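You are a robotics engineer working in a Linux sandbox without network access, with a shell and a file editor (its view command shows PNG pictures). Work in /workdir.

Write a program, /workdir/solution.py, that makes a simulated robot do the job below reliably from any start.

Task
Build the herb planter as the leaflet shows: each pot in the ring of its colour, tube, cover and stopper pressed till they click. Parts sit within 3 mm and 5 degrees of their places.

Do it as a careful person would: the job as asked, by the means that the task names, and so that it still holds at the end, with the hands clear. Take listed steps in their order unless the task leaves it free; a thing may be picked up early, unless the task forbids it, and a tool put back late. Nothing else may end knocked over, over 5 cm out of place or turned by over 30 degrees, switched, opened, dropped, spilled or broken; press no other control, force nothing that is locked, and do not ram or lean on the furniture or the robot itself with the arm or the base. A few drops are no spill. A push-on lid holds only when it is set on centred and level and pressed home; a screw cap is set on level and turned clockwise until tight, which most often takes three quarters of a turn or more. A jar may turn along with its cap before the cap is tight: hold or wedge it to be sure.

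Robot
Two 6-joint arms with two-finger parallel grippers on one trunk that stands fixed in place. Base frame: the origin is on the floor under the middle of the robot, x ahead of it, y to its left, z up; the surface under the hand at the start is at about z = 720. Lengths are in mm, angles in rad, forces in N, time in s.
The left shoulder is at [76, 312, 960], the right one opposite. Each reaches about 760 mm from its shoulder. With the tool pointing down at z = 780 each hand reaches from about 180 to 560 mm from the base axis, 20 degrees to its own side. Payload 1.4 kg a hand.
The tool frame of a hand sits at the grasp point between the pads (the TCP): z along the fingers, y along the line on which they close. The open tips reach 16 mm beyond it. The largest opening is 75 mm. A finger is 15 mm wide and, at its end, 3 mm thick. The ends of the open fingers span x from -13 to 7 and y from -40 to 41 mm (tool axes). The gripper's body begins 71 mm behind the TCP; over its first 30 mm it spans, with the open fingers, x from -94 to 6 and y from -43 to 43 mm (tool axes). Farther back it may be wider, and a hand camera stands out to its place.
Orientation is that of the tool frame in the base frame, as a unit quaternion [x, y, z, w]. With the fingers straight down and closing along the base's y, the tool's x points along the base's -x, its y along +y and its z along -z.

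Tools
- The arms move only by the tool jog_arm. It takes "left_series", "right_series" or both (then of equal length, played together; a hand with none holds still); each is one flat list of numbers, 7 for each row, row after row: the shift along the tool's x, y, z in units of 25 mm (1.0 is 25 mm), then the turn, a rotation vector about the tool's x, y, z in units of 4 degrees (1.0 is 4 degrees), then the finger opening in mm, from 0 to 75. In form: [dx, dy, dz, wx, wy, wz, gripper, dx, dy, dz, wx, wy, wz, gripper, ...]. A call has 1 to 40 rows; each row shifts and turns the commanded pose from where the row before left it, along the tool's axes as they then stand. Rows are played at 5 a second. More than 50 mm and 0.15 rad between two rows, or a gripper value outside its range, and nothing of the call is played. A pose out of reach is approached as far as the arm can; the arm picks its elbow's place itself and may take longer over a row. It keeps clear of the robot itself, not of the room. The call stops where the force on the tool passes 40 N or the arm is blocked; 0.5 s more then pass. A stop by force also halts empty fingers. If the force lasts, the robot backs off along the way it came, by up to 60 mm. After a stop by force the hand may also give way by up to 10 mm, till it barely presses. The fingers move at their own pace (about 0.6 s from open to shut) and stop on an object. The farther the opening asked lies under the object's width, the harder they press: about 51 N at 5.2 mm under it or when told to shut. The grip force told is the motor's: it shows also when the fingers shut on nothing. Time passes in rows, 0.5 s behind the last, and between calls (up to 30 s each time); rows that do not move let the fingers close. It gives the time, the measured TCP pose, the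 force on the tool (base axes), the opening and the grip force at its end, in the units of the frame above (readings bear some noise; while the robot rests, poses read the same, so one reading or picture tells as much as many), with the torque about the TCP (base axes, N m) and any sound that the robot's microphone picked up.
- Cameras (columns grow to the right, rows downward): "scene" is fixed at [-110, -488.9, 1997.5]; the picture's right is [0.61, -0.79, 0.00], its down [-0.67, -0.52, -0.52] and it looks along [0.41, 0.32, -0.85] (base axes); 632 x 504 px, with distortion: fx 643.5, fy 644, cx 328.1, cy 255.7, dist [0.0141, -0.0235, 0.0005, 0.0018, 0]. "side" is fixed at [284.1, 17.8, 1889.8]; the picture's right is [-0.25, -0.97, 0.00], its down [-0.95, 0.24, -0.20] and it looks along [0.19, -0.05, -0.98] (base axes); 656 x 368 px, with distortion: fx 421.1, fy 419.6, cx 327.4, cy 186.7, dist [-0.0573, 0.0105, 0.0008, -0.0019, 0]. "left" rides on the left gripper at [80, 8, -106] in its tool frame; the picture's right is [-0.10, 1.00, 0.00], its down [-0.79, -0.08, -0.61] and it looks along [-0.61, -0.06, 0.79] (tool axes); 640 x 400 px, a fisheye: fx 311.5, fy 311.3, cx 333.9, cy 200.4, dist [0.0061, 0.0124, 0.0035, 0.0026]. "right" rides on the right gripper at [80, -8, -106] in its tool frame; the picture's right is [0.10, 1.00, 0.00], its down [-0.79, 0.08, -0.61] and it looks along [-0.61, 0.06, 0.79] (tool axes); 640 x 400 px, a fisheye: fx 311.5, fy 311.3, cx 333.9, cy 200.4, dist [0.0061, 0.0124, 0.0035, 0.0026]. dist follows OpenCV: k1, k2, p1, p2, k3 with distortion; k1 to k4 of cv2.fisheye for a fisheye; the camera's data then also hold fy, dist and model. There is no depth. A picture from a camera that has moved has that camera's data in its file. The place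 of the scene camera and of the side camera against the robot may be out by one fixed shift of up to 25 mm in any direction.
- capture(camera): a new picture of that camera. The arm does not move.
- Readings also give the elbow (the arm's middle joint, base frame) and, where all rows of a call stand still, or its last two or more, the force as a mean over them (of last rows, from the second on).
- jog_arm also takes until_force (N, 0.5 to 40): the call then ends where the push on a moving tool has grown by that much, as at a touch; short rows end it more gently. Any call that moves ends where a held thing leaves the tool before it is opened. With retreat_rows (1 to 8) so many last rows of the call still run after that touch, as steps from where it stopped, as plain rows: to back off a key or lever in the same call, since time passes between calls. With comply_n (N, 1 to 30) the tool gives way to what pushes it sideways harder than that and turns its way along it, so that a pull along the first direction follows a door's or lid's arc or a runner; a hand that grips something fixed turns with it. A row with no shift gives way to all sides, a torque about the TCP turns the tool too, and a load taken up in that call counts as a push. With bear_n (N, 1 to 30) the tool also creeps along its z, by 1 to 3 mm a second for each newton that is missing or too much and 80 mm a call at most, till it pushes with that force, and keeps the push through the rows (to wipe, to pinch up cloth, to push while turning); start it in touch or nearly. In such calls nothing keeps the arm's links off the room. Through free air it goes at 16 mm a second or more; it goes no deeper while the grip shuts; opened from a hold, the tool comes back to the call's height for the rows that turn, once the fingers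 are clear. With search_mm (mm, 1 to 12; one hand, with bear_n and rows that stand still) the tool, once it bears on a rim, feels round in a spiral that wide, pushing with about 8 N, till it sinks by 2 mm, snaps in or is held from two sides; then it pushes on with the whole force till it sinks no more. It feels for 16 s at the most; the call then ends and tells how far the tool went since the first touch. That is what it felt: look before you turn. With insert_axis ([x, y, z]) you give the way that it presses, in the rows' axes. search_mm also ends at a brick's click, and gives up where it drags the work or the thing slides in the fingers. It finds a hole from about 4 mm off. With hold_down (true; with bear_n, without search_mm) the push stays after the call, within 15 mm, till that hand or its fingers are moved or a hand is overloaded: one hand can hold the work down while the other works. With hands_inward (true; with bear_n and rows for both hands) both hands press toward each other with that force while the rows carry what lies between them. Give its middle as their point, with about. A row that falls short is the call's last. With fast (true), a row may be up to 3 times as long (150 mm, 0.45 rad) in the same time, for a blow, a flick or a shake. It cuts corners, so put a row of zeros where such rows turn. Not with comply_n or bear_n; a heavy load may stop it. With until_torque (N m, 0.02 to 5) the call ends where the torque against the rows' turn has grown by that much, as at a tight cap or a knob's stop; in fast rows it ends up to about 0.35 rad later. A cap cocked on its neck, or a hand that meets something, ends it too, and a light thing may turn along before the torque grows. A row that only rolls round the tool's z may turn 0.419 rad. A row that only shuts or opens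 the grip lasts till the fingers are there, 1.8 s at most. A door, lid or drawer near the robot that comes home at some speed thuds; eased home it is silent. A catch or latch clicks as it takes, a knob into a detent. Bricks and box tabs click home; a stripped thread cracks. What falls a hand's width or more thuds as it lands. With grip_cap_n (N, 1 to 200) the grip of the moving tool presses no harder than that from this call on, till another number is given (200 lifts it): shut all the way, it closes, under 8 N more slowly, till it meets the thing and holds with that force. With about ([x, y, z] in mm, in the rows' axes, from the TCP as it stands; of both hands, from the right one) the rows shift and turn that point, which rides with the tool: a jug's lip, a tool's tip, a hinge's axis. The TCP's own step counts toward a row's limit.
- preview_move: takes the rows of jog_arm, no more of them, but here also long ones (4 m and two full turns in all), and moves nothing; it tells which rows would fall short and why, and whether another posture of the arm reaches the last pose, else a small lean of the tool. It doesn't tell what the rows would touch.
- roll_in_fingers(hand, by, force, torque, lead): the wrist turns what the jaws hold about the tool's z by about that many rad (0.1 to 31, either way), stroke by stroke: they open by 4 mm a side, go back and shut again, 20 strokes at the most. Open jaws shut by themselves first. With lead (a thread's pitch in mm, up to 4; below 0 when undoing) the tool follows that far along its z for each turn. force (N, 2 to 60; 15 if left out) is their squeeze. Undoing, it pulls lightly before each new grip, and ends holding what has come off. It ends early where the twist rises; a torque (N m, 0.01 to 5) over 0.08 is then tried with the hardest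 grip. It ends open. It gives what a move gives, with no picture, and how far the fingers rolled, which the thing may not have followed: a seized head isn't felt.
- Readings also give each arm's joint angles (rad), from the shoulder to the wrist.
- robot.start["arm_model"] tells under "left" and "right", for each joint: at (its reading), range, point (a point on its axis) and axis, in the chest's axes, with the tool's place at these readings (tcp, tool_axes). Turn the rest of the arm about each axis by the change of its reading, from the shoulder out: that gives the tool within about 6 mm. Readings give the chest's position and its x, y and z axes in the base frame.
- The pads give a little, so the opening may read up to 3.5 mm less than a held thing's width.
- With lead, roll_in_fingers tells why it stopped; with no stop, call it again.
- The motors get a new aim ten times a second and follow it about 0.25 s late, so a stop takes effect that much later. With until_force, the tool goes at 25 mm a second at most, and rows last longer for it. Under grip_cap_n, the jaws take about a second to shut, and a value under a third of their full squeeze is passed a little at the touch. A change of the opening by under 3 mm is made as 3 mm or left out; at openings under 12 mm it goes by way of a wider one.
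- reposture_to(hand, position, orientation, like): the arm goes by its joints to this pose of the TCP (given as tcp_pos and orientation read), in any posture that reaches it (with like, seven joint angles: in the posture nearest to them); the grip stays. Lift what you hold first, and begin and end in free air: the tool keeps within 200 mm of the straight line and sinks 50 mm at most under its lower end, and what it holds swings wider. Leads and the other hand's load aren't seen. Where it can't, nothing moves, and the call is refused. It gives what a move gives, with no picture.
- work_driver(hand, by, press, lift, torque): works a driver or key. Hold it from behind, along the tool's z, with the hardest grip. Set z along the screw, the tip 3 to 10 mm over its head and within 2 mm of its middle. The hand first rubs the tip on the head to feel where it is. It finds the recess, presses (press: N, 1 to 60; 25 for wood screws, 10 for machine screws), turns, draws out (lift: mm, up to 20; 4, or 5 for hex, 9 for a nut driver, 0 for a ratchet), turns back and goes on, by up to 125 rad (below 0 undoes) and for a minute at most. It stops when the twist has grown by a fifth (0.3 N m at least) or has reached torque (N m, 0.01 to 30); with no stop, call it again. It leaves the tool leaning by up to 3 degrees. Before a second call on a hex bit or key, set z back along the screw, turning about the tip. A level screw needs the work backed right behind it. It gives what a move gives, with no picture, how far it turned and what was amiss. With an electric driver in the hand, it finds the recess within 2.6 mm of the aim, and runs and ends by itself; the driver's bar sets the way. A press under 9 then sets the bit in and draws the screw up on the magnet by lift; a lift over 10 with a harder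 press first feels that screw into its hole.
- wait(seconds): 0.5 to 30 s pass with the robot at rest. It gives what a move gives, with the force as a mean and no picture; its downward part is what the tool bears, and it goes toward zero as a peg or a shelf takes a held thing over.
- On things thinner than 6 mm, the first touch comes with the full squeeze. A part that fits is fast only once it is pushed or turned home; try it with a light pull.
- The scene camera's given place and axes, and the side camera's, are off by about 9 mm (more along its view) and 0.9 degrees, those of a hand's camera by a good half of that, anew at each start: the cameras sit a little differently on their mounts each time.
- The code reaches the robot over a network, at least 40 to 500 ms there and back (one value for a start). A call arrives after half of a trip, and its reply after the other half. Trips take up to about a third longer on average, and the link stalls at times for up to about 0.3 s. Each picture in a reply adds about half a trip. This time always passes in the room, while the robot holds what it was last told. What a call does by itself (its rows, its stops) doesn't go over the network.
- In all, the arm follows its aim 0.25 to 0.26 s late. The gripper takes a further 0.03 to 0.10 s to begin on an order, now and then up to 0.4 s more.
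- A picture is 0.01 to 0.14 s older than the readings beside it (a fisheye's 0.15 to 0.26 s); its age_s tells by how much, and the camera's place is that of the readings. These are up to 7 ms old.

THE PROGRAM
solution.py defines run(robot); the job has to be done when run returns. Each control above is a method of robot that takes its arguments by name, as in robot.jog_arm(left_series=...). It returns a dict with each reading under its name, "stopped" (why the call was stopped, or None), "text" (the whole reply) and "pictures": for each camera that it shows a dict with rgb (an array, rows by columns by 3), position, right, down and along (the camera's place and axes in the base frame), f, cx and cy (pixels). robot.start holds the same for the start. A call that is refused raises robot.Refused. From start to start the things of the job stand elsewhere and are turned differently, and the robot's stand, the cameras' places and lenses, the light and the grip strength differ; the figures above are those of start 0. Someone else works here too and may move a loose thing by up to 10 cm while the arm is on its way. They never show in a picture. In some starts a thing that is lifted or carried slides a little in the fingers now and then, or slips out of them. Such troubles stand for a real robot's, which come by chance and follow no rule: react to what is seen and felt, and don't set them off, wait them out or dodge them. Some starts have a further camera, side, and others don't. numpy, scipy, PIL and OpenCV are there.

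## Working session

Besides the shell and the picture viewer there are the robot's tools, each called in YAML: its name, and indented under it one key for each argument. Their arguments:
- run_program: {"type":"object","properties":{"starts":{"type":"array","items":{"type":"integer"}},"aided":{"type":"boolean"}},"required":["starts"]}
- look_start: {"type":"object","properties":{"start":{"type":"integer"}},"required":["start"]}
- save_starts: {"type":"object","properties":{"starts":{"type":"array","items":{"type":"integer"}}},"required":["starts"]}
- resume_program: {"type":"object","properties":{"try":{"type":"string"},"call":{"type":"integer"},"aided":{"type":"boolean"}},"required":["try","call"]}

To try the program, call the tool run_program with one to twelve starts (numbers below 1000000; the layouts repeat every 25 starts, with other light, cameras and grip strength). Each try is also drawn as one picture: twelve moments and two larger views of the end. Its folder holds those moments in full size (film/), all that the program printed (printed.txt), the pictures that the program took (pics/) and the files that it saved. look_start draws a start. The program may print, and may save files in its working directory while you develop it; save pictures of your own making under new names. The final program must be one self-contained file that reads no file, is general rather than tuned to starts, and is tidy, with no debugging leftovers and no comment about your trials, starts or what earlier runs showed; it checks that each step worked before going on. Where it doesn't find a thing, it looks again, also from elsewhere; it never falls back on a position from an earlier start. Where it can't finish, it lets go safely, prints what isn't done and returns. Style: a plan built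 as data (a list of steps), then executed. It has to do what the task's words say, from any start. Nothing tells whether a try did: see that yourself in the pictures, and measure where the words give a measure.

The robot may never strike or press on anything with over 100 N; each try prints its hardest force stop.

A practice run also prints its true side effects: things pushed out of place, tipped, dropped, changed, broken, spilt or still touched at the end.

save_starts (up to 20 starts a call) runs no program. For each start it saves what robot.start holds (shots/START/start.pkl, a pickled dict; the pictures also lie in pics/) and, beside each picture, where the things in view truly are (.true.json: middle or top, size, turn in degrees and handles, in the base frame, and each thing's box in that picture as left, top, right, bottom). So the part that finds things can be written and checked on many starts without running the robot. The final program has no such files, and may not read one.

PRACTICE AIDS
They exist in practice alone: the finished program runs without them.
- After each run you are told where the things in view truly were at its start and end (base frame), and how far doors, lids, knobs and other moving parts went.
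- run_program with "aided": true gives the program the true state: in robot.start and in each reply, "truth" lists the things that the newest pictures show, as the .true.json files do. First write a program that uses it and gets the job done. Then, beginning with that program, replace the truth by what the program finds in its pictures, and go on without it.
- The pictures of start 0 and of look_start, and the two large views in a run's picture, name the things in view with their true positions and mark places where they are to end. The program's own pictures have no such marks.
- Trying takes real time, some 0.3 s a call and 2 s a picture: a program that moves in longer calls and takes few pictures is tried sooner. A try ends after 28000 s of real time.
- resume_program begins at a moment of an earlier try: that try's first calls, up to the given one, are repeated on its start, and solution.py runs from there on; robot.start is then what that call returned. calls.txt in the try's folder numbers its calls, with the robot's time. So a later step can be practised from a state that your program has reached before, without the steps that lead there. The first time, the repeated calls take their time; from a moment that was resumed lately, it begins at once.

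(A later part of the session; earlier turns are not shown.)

run_program:
  starts: [51,76,65,50,53,54,57,58,61,63]
  aided: true

```text
start 51: the program ran to its end; ended at 1731 s after 990 calls; force stops 0; side effects: none; picture: runs/044_start51/film.png
truly, at the start (base frame, mm): teal planter middle [565.0, 50.0, 755.0], turned -90.0 degrees; planter deck middle [371.0, -239.0, 751.0], turned -88.0 degrees; basil pot middle [564.0, 235.0, 778.0], turned 58.0 degrees; purple basil pot middle [444.0, 236.0, 777.0], turned -131.0 degrees; oregano pot middle [319.0, 229.0, 776.0], turned 70.0 degrees; level float middle [532.0, -242.0, 779.0], turned -88.0 degrees; gauge tube middle [467.0, -208.0, 745.0], turned 160.0 degrees; gauge cover middle [493.0, -340.0, 747.0], turned -100.0 degrees; filler stopper middle [566.0, 305.0, 741.0], turned -83.0 degrees; herb pot board middle [457.0, 341.0, 725.0], turned -92.0 degrees; planter parts board middle [451.0, -236.0, 734.0], turned -88.0 degrees
truly, at the end (base frame, mm): teal planter middle [384.0, 36.0, 755.0], turned -90.0 degrees; planter deck middle [384.0, 36.0, 803.0], turned -90.0 degrees; basil pot middle [368.0, 84.0, 800.0], turned 121.0 degrees; purple basil pot middle [368.0, 16.0, 799.0], turned 169.0 degrees; oregano pot middle [367.0, -50.0, 798.0], turned -35.0 degrees; level float middle [405.0, 136.0, 790.0], turned -81.0 degrees; gauge tube middle [405.0, 136.0, 780.0], turned 62.0 degrees; gauge cover middle [405.0, 136.0, 838.0], turned 108.0 degrees; filler stopper middle [355.0, 136.0, 800.0], turned -112.0 degrees; herb pot board middle [457.0, 341.0, 725.0], turned -92.0 degrees; planter parts board middle [451.0, -236.0, 734.0], turned -88.0 degrees; red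 towel middle [499.0, 602.0, 742.0], its own corners [[456.0, 497.0, 746.0], [588.0, 537.0, 723.0], [509.0, 564.0, 780.0], [400.0, 709.0, 723.0]], 19% lying open
find the things: the yellow pot is not to be seen
The planter is built.

start 76: the program ran to its end; ended at 1129 s after 751 calls; force stops 0; side effects: none; picture: runs/044_start76/film.png
truly, at the start (base frame, mm): teal planter middle [565.0, 50.0, 755.0], turned -90.0 degrees; planter deck middle [371.0, -239.0, 751.0], turned -88.0 degrees; basil pot middle [564.0, 235.0, 778.0], turned 58.0 degrees; purple basil pot middle [444.0, 236.0, 777.0], turned -131.0 degrees; oregano pot middle [319.0, 229.0, 776.0], turned 70.0 degrees; level float middle [532.0, -242.0, 779.0], turned -88.0 degrees; gauge tube middle [467.0, -208.0, 745.0], turned 160.0 degrees; gauge cover middle [493.0, -340.0, 747.0], turned -100.0 degrees; filler stopper middle [566.0, 305.0, 741.0], turned -83.0 degrees; red towel middle [499.0, 602.0, 742.0], its own corners [[456.0, 497.0, 746.0], [588.0, 537.0, 723.0], [509.0, 564.0, 780.0], [400.0, 709.0, 723.0]], 19% lying open; herb pot board middle [457.0, 341.0, 725.0], turned -92.0 degrees; planter parts board middle [451.0, -236.0, 734.0], turned -88.0 degrees
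truly, at the end (base frame, mm): teal planter middle [390.0, 36.0, 755.0], turned -90.0 degrees; planter deck middle [391.0, 37.0, 803.0], turned -90.0 degrees; basil pot middle [376.0, 86.0, 800.0], turned 100.0 degrees; purple basil pot middle [375.0, 18.0, 799.0], turned -161.0 degrees; oregano pot middle [374.0, -49.0, 798.0], turned 16.0 degrees; level float middle [414.0, 137.0, 790.0], turned -77.0 degrees; gauge tube middle [414.0, 137.0, 780.0], turned 66.0 degrees; gauge cover middle [414.0, 137.0, 838.0], turned 140.0 degrees; filler stopper middle [364.0, 137.0, 800.0], turned -112.0 degrees; herb pot board middle [457.0, 341.0, 725.0], turned -92.0 degrees; planter parts board middle [451.0, -236.0, 734.0], turned -88.0 degrees; red towel middle [499.0, 602.0, 742.0], its own corners [[456.0, 497.0, 746.0], [588.0, 537.0, 723.0], [509.0, 564.0, 780.0], [400.0, 709.0, 723.0]], 19% lying open
press the tube in: the right arm was stopped on its way
set the yellow pot in its ring: the left arm was stopped on its way
set the yellow pot in its ring: the yellow pot is not before the fingers
The planter is built.

start 65: the program ran to its end; ended at 1288 s after 826 calls; force stops 0; side effects: none; picture: runs/044_start65/film.png
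truly, at the start (base frame, mm): teal planter middle [538.0, -74.0, 755.0], turned -95.0 degrees; planter deck middle [327.0, -264.0, 751.0], turned -92.0 degrees; basil pot middle [445.0, 233.0, 778.0], turned -27.0 degrees; purple basil pot middle [458.0, 110.0, 777.0], turned 13.0 degrees; oregano pot middle [376.0, 123.0, 776.0], turned -57.0 degrees; level float middle [513.0, -419.0, 779.0], turned -91.0 degrees; gauge tube middle [571.0, -295.0, 744.0], turned 46.0 degrees; gauge cover middle [465.0, -438.0, 747.0], turned 19.0 degrees; filler stopper middle [535.0, 257.0, 741.0], turned -19.0 degrees; herb pot board middle [455.0, 240.0, 725.0], turned -90.0 degrees; planter parts board middle [433.0, -407.0, 734.0], turned -91.0 degrees; red towel middle [499.0, 502.0, 742.0], its own corners [[456.0, 397.0, 746.0], [588.0, 437.0, 723.0], [509.0, 464.0, 780.0], [400.0, 609.0, 723.0]], 19% lying open
truly, at the end (base frame, mm): teal planter middle [391.0, -77.0, 755.0], turned -88.0 degrees; planter deck middle [392.0, -78.0, 803.0], turned -88.0 degrees; basil pot middle [374.0, -31.0, 800.0], turned -40.0 degrees; purple basil pot middle [377.0, -97.0, 799.0], turned -43.0 degrees; oregano pot middle [380.0, -165.0, 798.0], turned -3.0 degrees; level float middle [410.0, 23.0, 790.0], turned -16.0 degrees; gauge tube middle [410.0, 23.0, 780.0], turned 150.0 degrees; gauge cover middle [410.0, 23.0, 838.0], turned 43.0 degrees; filler stopper middle [360.0, 21.0, 800.0], turned -87.0 degrees; planter parts board middle [433.0, -407.0, 734.0], turned -91.0 degrees; red towel middle [499.0, 502.0, 742.0], its own corners [[456.0, 397.0, 746.0], [588.0, 437.0, 723.0], [509.0, 464.0, 780.0], [400.0, 609.0, 723.0]], 19% lying open; herb pot board middle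 [455.0, 240.0, 725.0], turned -90.0 degrees
The planter is built.

start 50: the program ran to its end; ended at 1745 s after 1089 calls; force stops 0; side effects: none; picture: runs/044_start50/film.png
truly, at the start (base frame, mm): teal planter middle [594.0, -75.0, 755.0], turned -95.0 degrees; planter deck middle [403.0, -327.0, 751.0], turned -91.0 degrees; basil pot middle [580.0, 196.0, 778.0], turned 60.0 degrees; purple basil pot middle [450.0, 159.0, 777.0], turned -12.0 degrees; oregano pot middle [486.0, 312.0, 776.0], turned -16.0 degrees; level float middle [591.0, -370.0, 779.0], turned -90.0 degrees; gauge tube middle [498.0, -276.0, 745.0], turned -33.0 degrees; gauge cover middle [543.0, -402.0, 747.0], turned 162.0 degrees; filler stopper middle [342.0, 112.0, 741.0], turned 136.0 degrees; herb pot board middle [488.0, 240.0, 725.0], turned -88.0 degrees; planter parts board middle [511.0, -359.0, 734.0], turned -90.0 degrees; red towel middle [549.0, 502.0, 742.0], its own corners [[506.0, 397.0, 746.0], [638.0, 437.0, 723.0], [559.0, 464.0, 780.0], [450.0, 609.0, 723.0]], 19% lying open
truly, at the end (base frame, mm): teal planter middle [373.0, -55.0, 755.0], turned -90.0 degrees; planter deck middle [373.0, -55.0, 803.0], turned -90.0 degrees; basil pot middle [357.0, -7.0, 800.0], turned 43.0 degrees; purple basil pot middle [357.0, -74.0, 799.0], turned -40.0 degrees; oregano pot middle [358.0, -142.0, 798.0], turned -79.0 degrees; level float middle [395.0, 44.0, 790.0], turned -60.0 degrees; gauge tube middle [396.0, 45.0, 780.0], turned 121.0 degrees; gauge cover middle [396.0, 45.0, 838.0], turned 30.0 degrees; filler stopper middle [346.0, 45.0, 800.0], turned 106.0 degrees; planter parts board middle [511.0, -359.0, 734.0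], turned -90.0 degrees; herb pot board middle [488.0, 240.0, 725.0], turned -88.0 degrees; red towel middle [549.0, 502.0, 742.0], its own corners [[506.0, 397.0, 746.0], [638.0, 437.0, 723.0], [559.0, 464.0, 780.0], [450.0, 609.0, 723.0]], 19% lying open
set the orange pot in its ring: the orange pot is not between the fingers
set the orange pot in its ring: the orange pot is not before the fingers
The planter is built.

start 53: the program ran to its end; ended at 1017 s after 704 calls; force stops 0; side effects: none; picture: runs/044_start53/film.png
truly, at the start (base frame, mm): teal planter middle [565.0, 0.0, 755.0], turned -90.0 degrees; planter deck middle [349.0, -377.0, 751.0], turned -128.0 degrees; basil pot middle [528.0, 302.0, 778.0], turned 72.0 degrees; purple basil pot middle [394.0, 229.0, 777.0], turned -99.0 degrees; oregano pot middle [624.0, 295.0, 776.0], turned 91.0 degrees; level float middle [515.0, -314.0, 779.0], turned -96.0 degrees; gauge tube middle [535.0, -366.0, 745.0], turned -107.0 degrees; gauge cover middle [416.0, -175.0, 747.0], turned -14.0 degrees; filler stopper middle [571.0, 194.0, 741.0], turned -81.0 degrees; planter parts board middle [436.0, -296.0, 734.0], turned -96.0 degrees; red towel middle [499.0, 552.0, 742.0], its own corners [[456.0, 447.0, 746.0], [588.0, 487.0, 723.0], [509.0, 514.0, 780.0], [400.0, 659.0, 723.0]], 19% lying open; herb pot board middle [471.0, 282.0, 725.0], turned -88.0 degrees
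truly, at the end (base frame, mm): teal planter middle [385.0, -1.0, 755.0], turned -91.0 degrees; planter deck middle [385.0, -1.0, 803.0], turned -91.0 degrees; basil pot middle [369.0, 46.0, 800.0], turned -34.0 degrees; purple basil pot middle [369.0, -20.0, 799.0], turned 156.0 degrees; oregano pot middle [368.0, -86.0, 798.0], turned 116.0 degrees; level float middle [409.0, 98.0, 790.0], turned -64.0 degrees; gauge tube middle [409.0, 99.0, 780.0], turned 133.0 degrees; gauge cover middle [409.0, 99.0, 838.0], turned -51.0 degrees; filler stopper middle [359.0, 99.0, 800.0], turned -25.0 degrees; planter parts board middle [436.0, -296.0, 734.0], turned -96.0 degrees; herb pot board middle [471.0, 282.0, 725.0], turned -88.0 degrees; red towel middle [499.0, 552.0, 742.0], its own corners [[456.0, 447.0, 746.0], [588.0, 487.0, 723.0], [509.0, 514.0, 780.0], [400.0, 659.0, 723.0]], 19% lying open
The planter is built.

start 54: the program ran to its end; ended at 1409 s after 836 calls; force stops 0; side effects: none; picture: runs/044_start54/film.png
truly, at the start (base frame, mm): teal planter middle [551.0, -60.0, 755.0], turned -99.0 degrees; planter deck middle [444.0, -403.0, 751.0], turned -80.0 degrees; basil pot middle [553.0, 150.0, 778.0], turned -88.0 degrees; purple basil pot middle [380.0, 187.0, 777.0], turned 116.0 degrees; oregano pot middle [639.0, 231.0, 776.0], turned 167.0 degrees; level float middle [575.0, -389.0, 779.0], turned -90.0 degrees; gauge tube middle [559.0, -312.0, 745.0], turned 155.0 degrees; gauge cover middle [562.0, -250.0, 747.0], turned -162.0 degrees; filler stopper middle [558.0, 333.0, 741.0], turned 131.0 degrees; herb pot board middle [508.0, 236.0, 725.0], turned -91.0 degrees; planter parts board middle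 [495.0, -379.0, 734.0], turned -90.0 degrees
truly, at the end (base frame, mm): teal planter middle [398.0, -39.0, 755.0], turned -90.0 degrees; planter deck middle [399.0, -39.0, 803.0], turned -90.0 degrees; basil pot middle [383.0, 9.0, 800.0], turned -59.0 degrees; purple basil pot middle [383.0, -57.0, 799.0], turned 10.0 degrees; oregano pot middle [383.0, -125.0, 798.0], turned 122.0 degrees; level float middle [421.0, 61.0, 790.0], turned -50.0 degrees; gauge tube middle [421.0, 61.0, 780.0], turned 61.0 degrees; gauge cover middle [421.0, 61.0, 838.0], turned 76.0 degrees; filler stopper middle [371.0, 61.0, 800.0], turned 86.0 degrees; planter parts board middle [495.0, -379.0, 734.0], turned -90.0 degrees; red towel middle [549.0, 502.0, 742.0], its own corners [[506.0, 397.0, 746.0], [638.0, 437.0, 723.0], [559.0, 464.0, 780.0], [450.0, 609.0, 723.0]], 19% lying open; herb pot board middle [508.0, 236.0, 725.0], turned -91.0 degrees
The planter is built.

start 57: the program ran to its end; ended at 3368 s after 1273 calls; force stops 0; side effects: none; picture: runs/044_start57/film.png
truly, at the start (base frame, mm): teal planter middle [515.0, -50.0, 755.0], turned -90.0 degrees; planter deck middle [290.0, -383.0, 751.0], turned -91.0 degrees; basil pot middle [526.0, 211.0, 778.0], turned -68.0 degrees; purple basil pot middle [393.0, 179.0, 777.0], turned -94.0 degrees; oregano pot middle [554.0, 131.0, 776.0], turned 97.0 degrees; level float middle [486.0, -364.0, 779.0], turned -91.0 degrees; gauge tube middle [388.0, -386.0, 745.0], turned 35.0 degrees; gauge cover middle [447.0, -297.0, 747.0], turned -96.0 degrees; filler stopper middle [382.0, 249.0, 741.0], turned -53.0 degrees; herb pot board middle [418.0, 233.0, 725.0], turned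 -89.0 degrees; planter parts board middle [406.0, -352.0, 734.0], turned -91.0 degrees; red towel middle [449.0, 502.0, 742.0], its own corners [[406.0, 397.0, 746.0], [538.0, 437.0, 723.0], [459.0, 464.0, 780.0], [350.0, 610.0, 723.0]], 19% lying open
truly, at the end (base frame, mm): teal planter middle [372.0, -54.0, 755.0], turned -89.0 degrees; planter deck middle [372.0, -54.0, 803.0], turned -89.0 degrees; basil pot middle [526.0, 211.0, 778.0], turned -68.0 degrees; purple basil pot middle [393.0, 179.0, 777.0], turned -94.0 degrees; oregano pot middle [554.0, 131.0, 776.0], turned 97.0 degrees; level float middle [486.0, -364.0, 779.0], turned -91.0 degrees; gauge tube middle [392.0, 46.0, 781.0], turned 123.0 degrees; gauge cover middle [428.0, -251.0, 747.0], turned 44.0 degrees; filler stopper middle [342.0, 45.0, 800.0], turned 131.0 degrees; planter parts board middle [406.0, -352.0, 734.0], turned -91.0 degrees; red towel middle [449.0, 502.0, 742.0], its own corners [[406.0, 397.0, 746.0], [538.0, 437.0, 723.0], [459.0, 464.0, 780.0], [350.0, 610.0, 723.0]], 19% lying open; herb pot board middle [418.0, 233.0, 725.0], turned -89.0 degrees
press the tube in: the tube is not before the fingers
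press the tube in: the tube is not before the fingers
press the tube in: the tube is not before the fingers
press the tube in: the tube is not before the fingers
press the tube in: the tube is not before the fingers
press the tube in: the tube is not before the fingers
press the tube in: the tube is not before the fingers
press the tube in: the tube is not before the fingers
press the tube in: the tube is not before the fingers
press the tube in: the tube is not before the fingers
Not done: press the tube in; stand the float in the tube; check that the deck lies flat; press the cover on; check that the deck is still down; set the orange pot in its ring; set the purple pot in its ring; set the yellow pot in its ring; check that the deck still lies flat; check that the pots still sit

start 58: the program ran to its end; ended at 1405 s after 967 calls; force stops 0; side effects: none; picture: runs/044_start58/film.png
truly, at the start (base frame, mm): teal planter middle [565.0, 0.0, 755.0], turned -90.0 degrees; planter deck middle [321.0, -317.0, 751.0], turned -79.0 degrees; basil pot middle [531.0, 178.0, 778.0], turned 119.0 degrees; purple basil pot middle [426.0, 164.0, 777.0], turned 95.0 degrees; oregano pot middle [347.0, 106.0, 747.0], turned 9.0 degrees; level float middle [525.0, -295.0, 779.0], turned -84.0 degrees; gauge tube middle [509.0, -379.0, 745.0], turned 144.0 degrees; gauge cover middle [440.0, -289.0, 747.0], turned -38.0 degrees; filler stopper middle [367.0, 220.0, 741.0], turned 117.0 degrees; planter parts board middle [444.0, -293.0, 734.0], turned -84.0 degrees; herb pot board middle [431.0, 289.0, 725.0], turned -91.0 degrees
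truly, at the end (base frame, mm): teal planter middle [382.0, -4.0, 755.0], turned -92.0 degrees; planter deck middle [382.0, -3.0, 803.0], turned -92.0 degrees; basil pot middle [367.0, 45.0, 800.0], turned 148.0 degrees; purple basil pot middle [366.0, -22.0, 799.0], turned 164.0 degrees; oregano pot middle [363.0, -89.0, 798.0], turned 136.0 degrees; level float middle [406.0, 96.0, 790.0], turned -46.0 degrees; gauge tube middle [407.0, 96.0, 780.0], turned 118.0 degrees; gauge cover middle [407.0, 96.0, 838.0], turned 178.0 degrees; filler stopper middle [357.0, 97.0, 800.0], turned 57.0 degrees; herb pot board middle [431.0, 289.0, 725.0], turned -91.0 degrees; planter parts board middle [444.0, -293.0, 734.0], turned -84.0 degrees; red towel middle [499.0, 552.0, 742.0], its own corners [[456.0, 447.0, 746.0], [588.0, 487.0, 723.0], [509.0, 514.0, 780.0], [400.0, 659.0, 723.0]], 19% lying open
set the purple pot in its ring: the left arm was stopped on its way
set the purple pot in its ring: the left arm was stopped on its way
The planter is built.

start 61: the program ran to its end; ended at 1604 s after 976 calls; force stops 0; side effects: none; picture: runs/044_start61/film.png
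truly, at the start (base frame, mm): teal planter middle [515.0, -12.0, 755.0], turned -89.0 degrees; planter deck middle [351.0, -325.0, 751.0], turned -80.0 degrees; basil pot middle [687.0, 237.0, 747.0], turned 80.0 degrees; purple basil pot middle [547.0, 213.0, 777.0], turned 85.0 degrees; oregano pot middle [391.0, 108.0, 746.0], turned -166.0 degrees; level float middle [524.0, -320.0, 779.0], turned -85.0 degrees; gauge tube middle [535.0, -368.0, 745.0], turned -46.0 degrees; gauge cover middle [590.0, -379.0, 747.0], turned 144.0 degrees; filler stopper middle [531.0, 329.0, 741.0], turned -93.0 degrees; herb pot board middle [455.0, 290.0, 725.0], turned -90.0 degrees; planter parts board middle [444.0, -318.0, 734.0], turned -85.0 degrees
truly, at the end (base frame, mm): teal planter middle [393.0, -21.0, 755.0], turned -90.0 degrees; planter deck middle [394.0, -21.0, 803.0], turned -90.0 degrees; basil pot middle [377.0, 26.0, 800.0], turned 146.0 degrees; purple basil pot middle [377.0, -40.0, 799.0], turned 41.0 degrees; oregano pot middle [377.0, -107.0, 798.0], turned -19.0 degrees; level float middle [417.0, 78.0, 790.0], turned -21.0 degrees; gauge tube middle [417.0, 78.0, 780.0], turned 76.0 degrees; gauge cover middle [417.0, 78.0, 838.0], turned -136.0 degrees; filler stopper middle [367.0, 79.0, 800.0], turned 86.0 degrees; planter parts board middle [444.0, -318.0, 734.0], turned -85.0 degrees; herb pot board middle [455.0, 290.0, 725.0], turned -90.0 degrees; red towel middle [499.0, 552.0, 742.0], its own corners [[456.0, 447.0, 746.0], [588.0, 487.0, 723.0], [509.0, 514.0, 780.0], [400.0, 659.0, 723.0]], 19% lying open
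press the tube in: the right arm was stopped on its way
The planter is built.

start 63: the program ran to its end; ended at 1531 s after 982 calls; force stops 0; side effects: none; picture: runs/044_start63/film.png
truly, at the start (base frame, mm): teal planter middle [515.0, 0.0, 755.0], turned -90.0 degrees; planter deck middle [270.0, -291.0, 751.0], turned 76.0 degrees; basil pot middle [415.0, 156.0, 778.0], turned 180.0 degrees; purple basil pot middle [650.0, 233.0, 746.0], turned -80.0 degrees; oregano pot middle [307.0, 220.0, 776.0], turned 180.0 degrees; level float middle [468.0, -311.0, 779.0], turned -96.0 degrees; gauge tube middle [513.0, -183.0, 744.0], turned 62.0 degrees; gauge cover middle [484.0, -363.0, 747.0], turned -164.0 degrees; filler stopper middle [338.0, 319.0, 741.0], turned 51.0 degrees; herb pot board middle [413.0, 281.0, 725.0], turned -88.0 degrees; planter parts board middle [390.0, -292.0, 734.0], turned -96.0 degrees; red towel middle [449.0, 552.0, 742.0], its own corners [[406.0, 447.0, 746.0], [538.0, 487.0, 723.0], [459.0, 514.0, 780.0], [350.0, 660.0, 723.0]], 19% lying open
truly, at the end (base frame, mm): teal planter middle [378.0, -9.0, 755.0], turned -91.0 degrees; planter deck middle [377.0, -9.0, 803.0], turned -91.0 degrees; basil pot middle [361.0, 39.0, 800.0], turned -47.0 degrees; purple basil pot middle [361.0, -28.0, 799.0], turned -13.0 degrees; oregano pot middle [360.0, -95.0, 798.0], turned 77.0 degrees; level float middle [400.0, 91.0, 790.0], turned -28.0 degrees; gauge tube middle [400.0, 91.0, 780.0], turned 100.0 degrees; gauge cover middle [400.0, 91.0, 838.0], turned 46.0 degrees; filler stopper middle [350.0, 92.0, 800.0], turned -41.0 degrees; herb pot board middle [413.0, 281.0, 725.0],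 turned -88.0 degrees; planter parts board middle [390.0, -292.0, 734.0], turned -96.0 degrees; red towel middle [449.0, 552.0, 742.0], its own corners [[406.0, 447.0, 746.0], [538.0, 487.0, 723.0], [459.0, 514.0, 780.0], [350.0, 660.0, 723.0]], 19% lying open
press the tube in: the right arm was stopped on its way
press the cover on: the left arm was stopped on its way
press the cover on: the left arm was stopped on its way
The planter is built.
```

```bash
cd /workdir && export OMP_NUM_THREADS=1 && ls runs/044_start57 | head; wc runs/044_start57/trace.txt; grep -n -i "STEP\|setback\|not " runs/044_start57/trace.txt | cut -c1-200 | head -80
```

```text
calls.pkl
calls.txt
film
film.png
pics
printed.txt
solution.py
trace.txt
tracks.pkl
 1604 15841 81947 runs/044_start57/trace.txt
632:[368] TROUBLE press the tube in the tube is not before the fingers 
743:[469] TROUBLE press the tube in the tube is not before the fingers 
845:[570] TROUBLE press the tube in the tube is not before the fingers 
944:[671] TROUBLE press the tube in the tube is not before the fingers 
1049:[771] TROUBLE press the tube in the tube is not before the fingers 
1158:[872] TROUBLE press the tube in the tube is not before the fingers 
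1276:[973] TROUBLE press the tube in the tube is not before the fingers 
1387:[1073] TROUBLE press the tube in the tube is not before the fingers 
1494:[1173] TROUBLE press the tube in the tube is not before the fingers 
1602:[1272] TROUBLE press the tube in the tube is not before the fingers 
```

```bash
cd /workdir && cat src/p8_job.py
```

```text
# ------------------------------------------------------------------------------------------------- the job

# host, seat: the part's place.  entry: how far above it the part begins to go in.  tips: its points that go in first.
# tight: it has little play there.  clicks: it has to be pressed home.  spare: how far above its seat it may be let go of.
# squeeze: N.  grasps: to put it in with; other_grasps: only to pick it up with.
Part = namedtuple("Part", "host seat entry tips tight clicks spare squeeze grasps other_grasps")
ORIGIN = np.zeros((1, 3))
PARTS = {
    "deck": Part("planter", shift(z=PLANTER_HEIGHT + DECK_THICKNESS - DECK_LIP), DECK_LIP,
                 box((-118, 118), (-51, 51), (-DECK_THICKNESS,)), True, False, 2, 200,
                 wall_grasps([((x, 47, 14), 0, abs(x - 5) / 40) for x in (5, -20, 30)], 14)
                 + wall_grasps([((-14.5, -16, -6.5), 90, 2)], 24), []),
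    "stopper": Part("deck", shift(*STOPPER_HOLE, -9.3), 9.3, ORIGIN, True, True, 0, 200,
                    end_grasps(19.5, 27) + end_grasps(19.5, 27, (-25, -42, -48)),
                    side_grasps((15, 27)) + lengthwise_grasps(23) + side_grasps((12, 27))[4:6] + end_grasps(12, 27, (-135, -150))),
    "tube": Part("deck", shift(*TUBE_HOLE, -60), 60, ORIGIN, True, True, 0, 200, end_grasps(70, 32),
                 side_grasps((35, 26), (22, 26), (46, 26), (10, 26))),
    "float": Part("tube", shift(z=4), 82, ORIGIN, True, False, 52, 200, end_grasps(92.5, 14), side_grasps((20, 17))),
    "cover": Part("tube", shift(z=75), 11, ORIGIN, True, True, 0, 200, end_grasps(33, 34), side_grasps((14, 34), (22, 34))),
    **{colour + " pot": Part("deck", shift(*ring, -42), 42, ORIGIN, False, False, 20, 35, end_grasps(52.5, 54),
                             side_grasps((28, 43.5), (51, 54))) for colour, ring in RINGS.items()},
}
PLANTER_GRASPS = wall_grasps([((x, s * 55, 54), 0, abs(x) / 150) for x in (-70, 0, 70) for s in (1, -1)]
                             + [((s * 122, y, 54), 90, 0.6) for y in (-30, 0, 30) for s in (1, -1)], 6)
PERCHES = [shift(z=PLANTER_HEIGHT + 12) @ turn(X, roll * DEG) @ turn(Y, pitch * DEG)
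           for roll in (-45, -30, -15, 0, 15, 30, 45) for pitch in (-10, 0, 10)]
# Where fingertips can bear on a part that stands in its seat: on the tube's collar, on the others' tops.
PRESSES = {"stopper": narrowed(end_grasps(31, 0)[:5], 0), "tube": end_grasps(82.5, 26)[:5],
           "cover": narrowed(end_grasps(57, 0)[:5], 0)}
HOVER, GUIDING_FORCE, GRIPPED_FORCE, PRESS_FORCES = 20, 12, 24, (12, 20, 28, 35, 48)
REACH = 515  # all of the planter has to be this near for the parts to be put in with ease
Misfit = namedtuple("Misfit", "aside up angle")


def things():
    return [
        Body("pot board", board_shape(), ((330, 640), (50, 450)), slack=0.8, fixed=True, floor=TABLE, top=TABLE + 10),
        Body("parts board", board_shape(), ((330, 640), (-600, -150)), slack=0.8, fixed=True, floor=TABLE, top=TABLE + 10),
        Body("planter", planter_shape(), slack=1.4, floor=TABLE),
        Body("cups", cups_shape(), fixed=True),
        Body("deck", deck_shape()),
        *(Body(colour + " pot", pot_shape(colour), slack=0.4) for colour in RINGS),
        Body("float", float_shape(), slack=0.3),
        Body("cover", cover_shape()),
        Body("tube", tube_shape(), ((250, 705), (-650, -130))),
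        Body("stopper", stopper_shape()),
    ]


def between(start, end, count):
    """Poses along a straight slide on the table."""
    angle = wrap(yaw_of(end) - yaw_of(start))
    return np.array([pose(start[:3, 3] + (end - start)[:3, 3] * t, rot(Z * angle * t) @ start[:3, :3])
                     for t in np.linspace(0, 1, count)])


class Job(Hands):
    def __init__(self, robot):
        super().__init__(robot, things())

    def survey(self):
        scene, pictures = self.scene, []
        for arm in self.arms:
            views = self.sweep(arm, SURVEY)
            if not sum(scene.calibrate(picture) for picture in views):
                raise Trouble(f"the {arm.name} camera does not see its fingers")
            self.driver.restore()
            pictures += views
        self.sketch_boards(pictures)
        loose = [body for body in scene.bodies.values() if not body.fixed]
        for body in loose:
            self.search(pictures, body, body.area)
        self.sketch_boards(pictures)
        for body in loose:
            if not body.placed:
                self.locate(body)
        fronts = [apply(body.local, body.shape.corners)[:, 0].min() for body in scene.known() if "board" in body.name]
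        self.planner.front = max(fronts, default=scene["planter"].local[0, 3] - 215) - 45

    def sketch_boards(self, pictures):
        for name, side in (("pot board", 1), ("parts board", -1)):
            self.scene.sketch([picture for picture in pictures if picture.arm.side == side], self.scene[name])
        self.scene.put(self.scene["cups"], self.scene["parts board"], np.eye(4), 0)
        self.driver.restore()

    def align_board(self):
        """While the float stands in its holder, it tells where the parts board is better than the board's own edges do."""
        board, marker = self.scene["parts board"], self.scene["float"]
        if board.placed and marker.placed and not marker.parent and marker.local[2, 2] > 0.98:
            miss = marker.local[:3, 3] - apply(board.local, FLOAT_HOLDER)
            board.local = pose(miss * [1, 1, 0] * (norm(miss) < 35)) @ board.local

    def search(self, pictures, body, area=AREA, rests=None):
        """A deck that is nowhere on the table may lie on the planter or have tipped into it."""
        score, planter = super().search(pictures, body, area, rests), self.scene["planter"]
        if score or body.name != "deck" or not planter.placed or planter.fixed:
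            return score
        yaws = yaw_of(planter.local) + np.arange(-16, 17, 4) * DEG
        return super().search(pictures, body, planter.local[:2, 3:] + [-70, 70], [(perch, yaws) for perch in PERCHES])

    def locate(self, body):
        super().locate(body)
        self.align_board()

    # ---- bringing the planter within easy reach

    def berth(self):
        """The best place near the robot to slide the planter to, and the loose things that are in the way there."""
        scene, planter = self.scene, self.scene["planter"]
        start = scene.where(planter)
        others = [body for body in scene.known() if body is not planter and body.parent not in self.arms]
        rim = planter.shape.points[planter.shape.points[:, 2] < 45]
        options = []
        for yaw, x, y in itertools.product((-90 * DEG, yaw_of(start)), (375, 395, 415, 432), range(-130, 110, 12)):
            goal = pose((x, y, TABLE), rot(Z * yaw))
            span = apply(goal, planter.shape.corners)[:, 0]
            if span.min() > self.planner.front and span.max() < REACH - 20:
                cost = (x - 375) / 50 + abs(y + 10) / 200 + 0.3 * abs(wrap(yaw - yaw_of(start))) + 0.5 * abs(wrap(yaw + 90 * DEG))
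                options.append((cost, goal))
        best = (np.inf, None, [])
        for cost, goal in sorted(options, key=lambda option: option[0]):
            if cost > best[0]:
                break
            blockers = []
            for body in others:
                gaps = self.planner.gaps(between(start, goal, 9), rim, [(body.shape, scene.where(body))], False, 50.0)
                if body.fixed:
                    cost += 0.05 * max(0, 15 - gaps[1:].min()) + 100 * (gaps[1:].min() < min(2, gaps[0] - 1))
                elif gaps[1:].min() < min(6, gaps[0] - 1) or gaps[-1] < 6:
                    cost += 3
                    blockers.append(body)
                else:
                    cost += (50 - gaps[-1]) / 60 + 0.05 * max(0, 15 - gaps[1:].min())
            best = min(best, (cost, goal, blockers), key=lambda option: option[0])
        trace("berth", best[0], start[:3, 3], yaw_of(start) / DEG, best[1][:3, 3], yaw_of(best[1]) / DEG, [b.name for b in best[2]])
        return best[1:]

    def set_aside(self, body, keep_clear):
        """Put a thing down, as it lies, on the nearest free spot that is clear of some further obstacles."""
        self.locate(body)
        start, picks = self.scene.where(body), self.picks(body)[:12]
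        for where in itertools.islice(self.free_spots(body, start, apply(start, body.shape.centre), keep_clear), 60):
            for choice in picks:
                if self.place_choices(choice.arm, body, where, 45, [choice.grasp]):
                    self.pick_up(body, choice)
                    self.set_down(choice.arm, body, where)
                    self.locate(body)
                    return
        raise Trouble(f"there is no room to set the {body.name} aside")

    def planter_pick(self, arms, goal):
        """The best way for one of some arms to take the planter and slide it to a goal; or None."""
        planter, options = self.scene["planter"], []
        track = between(self.scene.where(planter), goal, 4)[1:]
        for arm in arms:
            obstacles = self.planner.obstacles(arm, [planter, self.scene["deck"], self.other(arm)])
            for choice in self.pick_choices(arm, planter, PLANTER_GRASPS):
                rating = self.planner.rate(arm, track @ choice.grasp.tool, 20, obstacles, [backed_off(50)]).min()
                options += [choice._replace(rating=choice.rating + rating)] * int(rating > -np.inf)
        return max(options, key=lambda option: option.rating, default=None)

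    def lift_deck_clear(self, goal):
        """Hold the deck out of the way, if the other hand can slide the planter meanwhile."""
        deck = self.scene["deck"]
        self.locate(deck)
        for choice in self.picks(deck):
            if self.planter_pick([self.other(choice.arm)], goal):
                self.pick_up(deck, choice)
                return True
        return False

    def slide_planter(self, choice, goal):
        scene, planter, arm = self.scene, self.scene["planter"], choice.arm
        self.park(self.other(arm))
        self.take(planter, choice, 200)
        try:
            aims = arm.reading_for(between(scene.where(planter), goal, 16)[1:] @ inv(planter.local))
            self.driver.travel(arm, list(aims[joint_margin(aims) > 0]), speed=14, pause=2)
        finally:
            self.driver.rest()
            scene.lay(planter, levelled(scene.where(planter), TABLE), 8)
            self.release(arm, planter)

    def draw_planter(self):
        scene, planter, deck = self.scene, self.scene["planter"], self.scene["deck"]
        for _ in range(8):
            for body in scene.known():
                if body.parent in self.arms and body is not deck:
                    self.put_down(body.parent)
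                if body.misses and not body.parent and body is not planter:
                    self.locate(body)
            self.locate(planter)
            if yaw_of(planter.local) > 0:  # its ends are alike; this way round it has the shorter turn to make
                scene.lay(planter, planter.local @ turn(Z, np.pi), 2)
            start = scene.where(planter)
            if apply(start, planter.shape.corners)[:, 0].max() < REACH and abs(start[1, 3] + 10) < 140:
                return
            goal, blockers = self.berth()
            way = [(planter.shape, T) for T in between(start, goal, 16)]
            choice = self.planter_pick([arm for arm in self.arms if arm not in self.grasps], goal)
            if blockers:
                if blockers != [deck] or not self.lift_deck_clear(goal):
                    self.set_aside(min(blockers, key=lambda body: body is deck), way)
            elif choice:
                self.slide_planter(choice, goal)
            elif self.grasps:
                self.put_down(deck.parent, way)
            else:
                raise Trouble("the planter cannot be gripped")
        raise Trouble("the planter does not come near")

    # ---- fetching the parts

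    def seat(self, body):
        part = PARTS[body.name]
        return self.scene.where(self.scene[part.host]) @ part.seat

    def misfit(self, body):
        """How far a part's tips are from their places, sideways and upward, and by which angle it is off."""
        off, tips = inv(self.seat(body)) @ self.scene.where(body), PARTS[body.name].tips
        miss = apply(off, tips) - tips
        angle = angle_between(off[:3, 2], Z) if body.round else norm(untwist(off)[3:])
        return Misfit(norm(miss[:, :2]).max(), miss[:, 2].max(), angle)

    def sits(self, body):
        """Whether a part is down in its seat, which then leaves it next to no play sideways."""
        if PARTS[body.name].clicks or not body.placed or body.misses:
            return body.locked
        aside, up, angle = self.misfit(body)
        if body.round:
            return -6 < up < 3.5 and aside < 6 and angle < 5 * DEG
        return abs(up) < 5 and angle < 6 * DEG and aside < 25

    def depth(self, body):
        """How far a part has gone into its seat; 0 if it is elsewhere."""
        aside, up, angle = self.misfit(body)
        return max(0, PARTS[body.name].entry - up) if aside < 10 and up > -15 and angle < 15 * DEG else 0

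    def seatings(self, arm, body, grasps=None):
        """How an arm can put a part in."""
        part = PARTS[body.name]
        return self.place_choices(arm, body, self.seat(body) @ shift(z=part.spare), part.entry + 30 - part.spare, grasps)

    def usable(self, arm, body):
        """The grasps by which an arm can put a part in, each costing the more the less easily it does so."""
        return [grasp._replace(cost=2 - choice.rating) for grasp in PARTS[body.name].grasps
                for choice in self.seatings(arm, body, [grasp])[:1]]

    def pick_up(self, body, choice):
        part = PARTS[body.name]
        self.park(self.other(choice.arm))
        self.take(body, choice, part.squeeze)
        self.lift(choice.arm, 50 + self.depth(body))
        if not self.check_hold(choice.arm, body):
            self.park(choice.arm)
            self.check_hold(choice.arm, body)

    def picks(self, body, without=()):
        """All the ways in which a free hand can pick a part up, the best first."""
        part = PARTS[body.name]
        return sorted((choice for arm in self.arms if arm not in self.grasps
                       for choice in self.pick_choices(arm, body, part.other_grasps + part.grasps, without)),
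                      key=lambda choice: -choice.rating)

    def best_pick(self, body, usable, without=()):
        """The best way to pick a part up so that an arm holds it by a grasp usable to it, at once or after changing hands."""
        direct = [choice for arm in self.arms for choice in self.pick_choices(arm, body, usable[arm], without)]
        options = sorted(direct, key=lambda choice: -choice.rating)[:1]
        if body.round and not (options and options[0].rating > 0):
            tried = set()
            for choice in self.picks(body, without):
                taker = self.other(choice.arm)
< truncated lines 273-306 >
...usable)
        part = [(body.shape, self.scene.where(body))]
        beside = [other for other in self.scene.known() if other.rolls and other is not body
                  and self.planner.gaps(other.local[None], other.shape.points, part, False)[0] < 25]
        if choice is None and any(self.best_pick(body, usable, [other]) and self.stand_aside(other) for other in beside):
            return
        choice = choice or self.any_pick(body, 1) or self.any_pick(body, -3) or self.any_pick(body, -3, beside)
        if choice is None:
            raise Trouble(f"there is no way to grip the {body.name}")
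        trace("fetch", body.name, choice.arm.name, choice.rating, choice.grasp.opening - choice.grasp.width, choice.tool[:3].T.ravel())
        self.pick_up(body, choice)

    def regrip(self, arm, body):
        """Pass a part that cannot be put in as it is held to the other hand, or else put it down where it is easier to take."""
        usable, fumbles = {taker: self.usable(taker, body) for taker in self.arms}, self.planner.fumbles
        if not (body.round and fumbles[body] < 3 and self.hand_over(body, usable[self.other(arm)])):
            fumbles[body] = min(fumbles[body], 1)
            self.put_down(arm, wanted=usable)

    # ---- putting the parts in

    def over_seat(self, body, height, like=None):
        """The tool's pose that holds a part at a height over its seat."""
        seat = self.seat(body)
        if body.round:
            seat = spun_like(seat, self.scene.where(body) if like is None else like)
        return seat @ shift(z=height) @ inv(body.local)

    def watch(self, body, lookers):
        """Look at a held part and its host with some cameras."""
        host = self.scene[PARTS[body.name].host]
        self.scene.strain(lookers[0])
        self.check_hold(lookers[0], body, host)
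        for arm in lookers[1:]:
            self.observe(arm, body, host)
        base = self.scene["planter" if body.name == "deck" else "deck"]
        if base.misses > 1 and (body.round or self.misfit(body).up > DECK_LIP + 4):
            raise Trouble(f"the {base.name} is not where it was")

    def touch_in(self, arm, body, lookers):
        """Get a round part started in its seat by light touches, correcting the aim by sight after each miss."""
        part, driver = PARTS[body.name], self.driver
        outward = unit((arm.tool[:3, 3] - link_frames(arm.side, arm.joints)[0][:3, 3]) * [1, 1, 0])
        bias = 0.0
        for attempt in range(12):
            spiral = 0.3 * max(0, attempt - 3) * rot(Z * 2.4 * attempt) @ X
            aim = pose(bias * outward + spiral) @ self.over_seat(body, part.entry)
            tip = body.local[:3, 3]
            driver.settle(arm, shift(z=HOVER) @ aim, -Z, tip, 0.8 if part.tight else 1.5, joints=SIDEWAYS_JOINTS)
            driver.plunge(arm, aim, HOVER + 4, 5)
            self.watch(body, lookers)
            trace("peck", body.name, attempt, "bias %.1f" % bias, (inv(self.seat(body)) @ self.scene.where(body))[:3, 3] - Z * part.entry,
                  "%.1f" % (self.misfit(body).angle / DEG), driver.reply[arm.name + "_force"])
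            drift = (self.scene.where(body)[:3, 3] - apply(aim, tip)) @ outward
            near_enough = 2.3 + 0.6 * attempt * (not part.tight) + 2.5 * ramp(self.depth(body), 1, 2.5)
            if body.locked or self.misfit(body).aside < near_enough:
                driver.push(arm, self.over_seat(body, part.entry - 11))
                self.watch(body, lookers)
                trace("  further", np.array(self.misfit(body)) / [1, 1, DEG] - [0, part.entry, 0], driver.reply[arm.name + "_force"])
                if self.depth(body) > 4.5 or body.locked:
                    return
            bias = np.clip(bias - 0.5 * (drift + bias), -4, 4)
            self.lift(arm, HOVER)
            if not self.seatings(arm, body):
                raise Trouble(f"the {body.name} has turned in the fingers")
        raise Trouble(f"the {body.name} does not go in")

    def slide_in(self, arm, body, lookers):
        """Dip one corner of the deck into the planter, slide it against the walls and let the other corners down."""
        tips, driver, planter = PARTS[body.name].tips, self.driver, self.scene["planter"]
        for corner in tips[[3, 1, 3, 2, 1, 0]]:
            toward = np.sign(corner) * [1, 1, 0]
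            dip = pose(corner) @ pose(R=rot(np.cross(Z, 0.5 * DECK_LIP * toward / np.abs(corner)))) @ pose(-corner)
            inside, against, level = (self.seat(body) @ pose(mm * toward + Z * z) @ tilt @ inv(body.local)
                                      for mm, z, tilt in ((-7, 0, dip), (8, 0, dip), (8, -5, np.eye(4))))
            driver.settle(arm, shift(z=HOVER) @ inside, -Z, apply(body.local, tips), 1.5, joints=SIDEWAYS_JOINTS)
            driver.plunge(arm, inside, HOVER + 4, 0)
            trace("dipped", (apply(inv(self.seat(body)) @ self.scene.where(body), tips) - tips).ravel())
            driver.straight(arm, inside, against, speed=5)
            driver.straight(arm, against, level, speed=5)
            driver.rest()
            flat = levelled(self.scene.where(body), self.seat(body)[2, 3] - 3)
            driver.push(arm, flat @ inv(body.local), -7 * Z, apply(body.local, 20 * Y))
            self.scene.loosen(planter, planter.freedom(4))
            self.watch(body, lookers)
            trace("level", (apply(inv(self.seat(body)) @ self.scene.where(body), tips) - tips).ravel(), driver.reply[arm.name + "_force"])
            miss = apply(inv(self.seat(body)) @ self.scene.where(body), tips) - tips
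            if abs(miss[:, 2].max()) + 0.4 * np.abs(miss[:, 1]).max() < 5.8:  # on the rim it is both too high and off to one side
                driver.push(arm, flat @ inv(body.local))
                return
            driver.straight(arm, arm.tool, self.over_seat(body, DECK_LIP + HOVER))
            self.watch(body, lookers)
        raise Trouble(f"the {body.name} does not go in")

    def drive_home(self, arm, body):
        """Lower a part that has entered its seat, pushing harder where it stops short, till it rests, clicks or slides."""
        part, driver = PARTS[body.name], self.driver
        force, height = 0, self.misfit(body).up
        with suppress(Trouble):
            while not body.locked and height > -6 and force <= (GRIPPED_FORCE if part.clicks and height < 8 else GUIDING_FORCE):
                driver.push(arm, self.over_seat(body, max(height - 16, part.spare - 4)), -force * Z, body.local[:3, 3])
                last, height = height, self.misfit(body).up
                trace("home", body.name, force, np.array(self.misfit(body)) / [1, 1, DEG], driver.reply[arm.name + "_force"])
                if not part.clicks and height < part.spare + 2:
                    break
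                force += 6 * (height > last - 2.5)
            if force:
                driver.push(arm, self.over_seat(body, height + 0.15 * force - 2))

    def press_home(self, body):
        """Press on a part that stands in its seat with the fingertips till it clicks."""
        scene, driver, part = self.scene, self.driver, PARTS[body.name]
        choices = [choice for arm in self.arms
                   for choice in self.choices(arm, body, scene.where(body), PRESSES[body.name], [backed_off(55)])]
        if not choices:
            raise Trouble(f"there is no way to press the {body.name}")
        choice = max(choices, key=lambda choice: choice.rating)
        arm, driver.pressed = choice.arm, body
        self.park(self.other(arm))
        self.approach(body, choice)
        above = arm.tool
        try:
            driver.set_grip(arm, 0)
            for force in itertools.takewhile(lambda _: not body.locked, PRESS_FORCES):
                driver.push(arm, shift(z=-4 - max(0, self.misfit(body).up)) @ above, -force * Z, PAD)
                trace("press", body.name, force, apply(inv(self.seat(body)) @ arm.tool, PAD), driver.reply[arm.name + "_force"])
        finally:
            driver.relax(arm)
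            driver.set_grip(arm, choice.grasp.opening)
            driver.straight(arm, arm.tool, above @ shift(z=-50))
            if body.locked:
                scene.put(body, scene[part.host], spun_like(part.seat, body.local), spread(0.3, 0.3))
        if not body.locked:
            raise Trouble(f"the {body.name} does not click")

    def bring_watcher(self, arm, body):
        """Bring an arm's camera to where it sees the way of a part into its seat; False if there is no such place."""
        part, other = PARTS[body.name], self.other(arm)
        holder = [self.over_seat(body, part.entry + height) for height in (-12, 25)] if body.parent is other else None
        if body.round:
            point = apply(self.seat(body), Z * part.entry)
        else:
            point = max(apply(self.seat(body), box((-126, 126), (0,), (-20,))), key=lambda end: arm.side * end[1])
        for _ in range(4):
            with suppress(Trouble):
                return self.view(arm, body, point, 210, [other.tool], holder, slant=25)
            self.park(arm)
        return False

    def insert(self, arm, body, planned):
        part, helper = PARTS[body.name], self.other(arm)
        self.park(helper)
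        self.move(arm, self.over_seat(body, part.entry + 30, planned @ body.local))
        self.watch(body, [arm])
        lookers = [arm] + [helper] * (part.tight and self.bring_watcher(helper, body))
        trace("lookers", len(lookers))
        self.driver.straight(arm, arm.tool, self.over_seat(body, part.entry + HOVER))
        self.watch(body, lookers)
        if not self.seatings(arm, body):
            raise Trouble(f"the {body.name} has slid in the fingers")
        self.driver.pressed = body if part.clicks else None
        if body.round:
            self.touch_in(arm, body, lookers)
            if part.entry > 15:
                self.park(helper)
                lookers = [arm]
            self.drive_home(arm, body)
        else:
            self.slide_in(arm, body, lookers)
        self.watch(body, lookers)
        self.leave_in_seat(arm, body)
        if not body.round:
            self.bring_watcher(arm, body)
        for looker in lookers:
            self.observe(looker, body, self.scene[part.host])
        trace("released", body.name, np.array(self.misfit(body)) / [1, 1, DEG])

    def leave_in_seat(self, arm, body):
        scene, part = self.scene, PARTS[body.name]
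        trace("before release", body.name, np.array(self.misfit(body)) / [1, 1, DEG])
        scene.attach(body, scene[part.host], (1.5, 1.5, 1.5 + part.spare), 60 / body.shape.radius)
        if body.locked or body.round and not part.clicks and self.misfit(body).up < part.spare + 4:
            play = spread(0.3, 0.3) if body.locked else spread(1.2, 1.5)
            scene.put(body, scene[part.host], spun_like(part.seat, body.local), play)
        self.release(arm, body)

    def join_deck_and_planter(self):
        """From now on the planter is followed by way of the deck, which shows better."""
        scene, deck, planter = self.scene, self.scene["deck"], self.scene["planter"]
        scene.attach(deck, None, 0, 0)
        scene.put(planter, deck, inv(PARTS["deck"].seat), spread(0.5, 0.2))
        planter.fixed, planter.misses, deck.floor = True, 0, TABLE + PLANTER_HEIGHT - DECK_LIP
        deck.top = deck.floor + DECK_THICKNESS
        scene.expect(deck, levelled(deck.local, deck.top), ORIGIN[0], (50, 50, 0.5), (0.2, 0.2, 20))

    def fit(self, name):
        """Bring a part to its seat from wherever it is now."""
        body, base = self.scene[name], self.scene["planter" if name == "deck" else "deck"]
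        for _ in range(12):
            if base.misses and body.parent is not base:
                self.locate(base)
            if body.parent in self.arms:
                arm = body.parent
                choices = self.seatings(arm, body)
                if body.misses > 1:
                    self.put_down(arm)
                elif choices:
                    self.insert(arm, body, choices[0].tool)
                else:
                    self.regrip(arm, body)
            elif not self.sits(body):
                self.locate(body)
                if PARTS[name].clicks and self.depth(body) > PARTS[name].entry - 6:
                    self.press_home(body)
                elif not self.sits(body):
                    self.fetch(body)
            else:
                if name == "deck":
                    self.join_deck_and_planter()
                return
        raise Trouble(f"the {name} does not come to sit")

    def check_deck(self):
        """Measure anew whether the deck lies down in the planter, and lay it in again if it doesn't."""
        scene, deck, planter = self.scene, self.scene["deck"], self.scene["planter"]
        if planter.fixed:
            scene.loosen(deck, deck.doubt((1, 1, 4), (1.5, 1.5, 0.3)))
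            self.locate(deck)
            trace("deck check", apply(scene.where(deck), PARTS["deck"].tips)[:, 2] - deck.floor, deck.misses)
            if apply(scene.where(deck), PARTS["deck"].tips)[:, 2].max() > deck.floor + 4.5:
                planter.fixed = False
                scene.lay(planter, levelled(scene.where(planter), TABLE), 5)
                self.locate(planter)
        self.fit("deck")

    def check_pots(self):
        for colour in RINGS:
            self.locate(self.scene[colour + " pot"])
            trace("pot check", colour, np.array(self.misfit(self.scene[colour + " pot"])) / [1, 1, DEG])
            self.fit(colour + " pot")

    def recover(self):
        """After trouble: note what has fallen out of a hand, and bring the hands into free air."""
        driver = self.driver
        driver.rest()
        for arm in list(self.grasps):
            body = next(iter(self.planner.carried(arm)), None)
            if body is None:
                self.release(arm, None, (12,))
            elif body.locked:
                self.leave_in_seat(arm, body)
            elif not self.holds(arm):
                self.note_loss(arm, body)
        arms = sorted(self.arms, key=lambda arm: arm in self.grasps)
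        for arm in arms:
            with suppress(Trouble):
                if arm in self.grasps:
                    self.lift(arm, max(45, 25 + self.depth(self.planner.carried(arm)[0])))
                elif self.planner.room(arm.tool[None], arm.opening, self.planner.obstacles(arm, [self.other(arm)]), 30.0)[0] < 25:
                    driver.straight(arm, arm.tool, arm.tool @ shift(z=-45))
        for arm in arms:
            with suppress(Trouble):
                if self.planner.spacing(arm.tool[None], self.other(arm).tool)[0] < 220:
                    self.park(arm)

    def clear_away(self):
        """Put down whatever is still held and take the hands out of the way."""
        for arm in list(self.grasps):
            self.put_down(arm)
        for arm in self.arms:
            self.park(arm)
```

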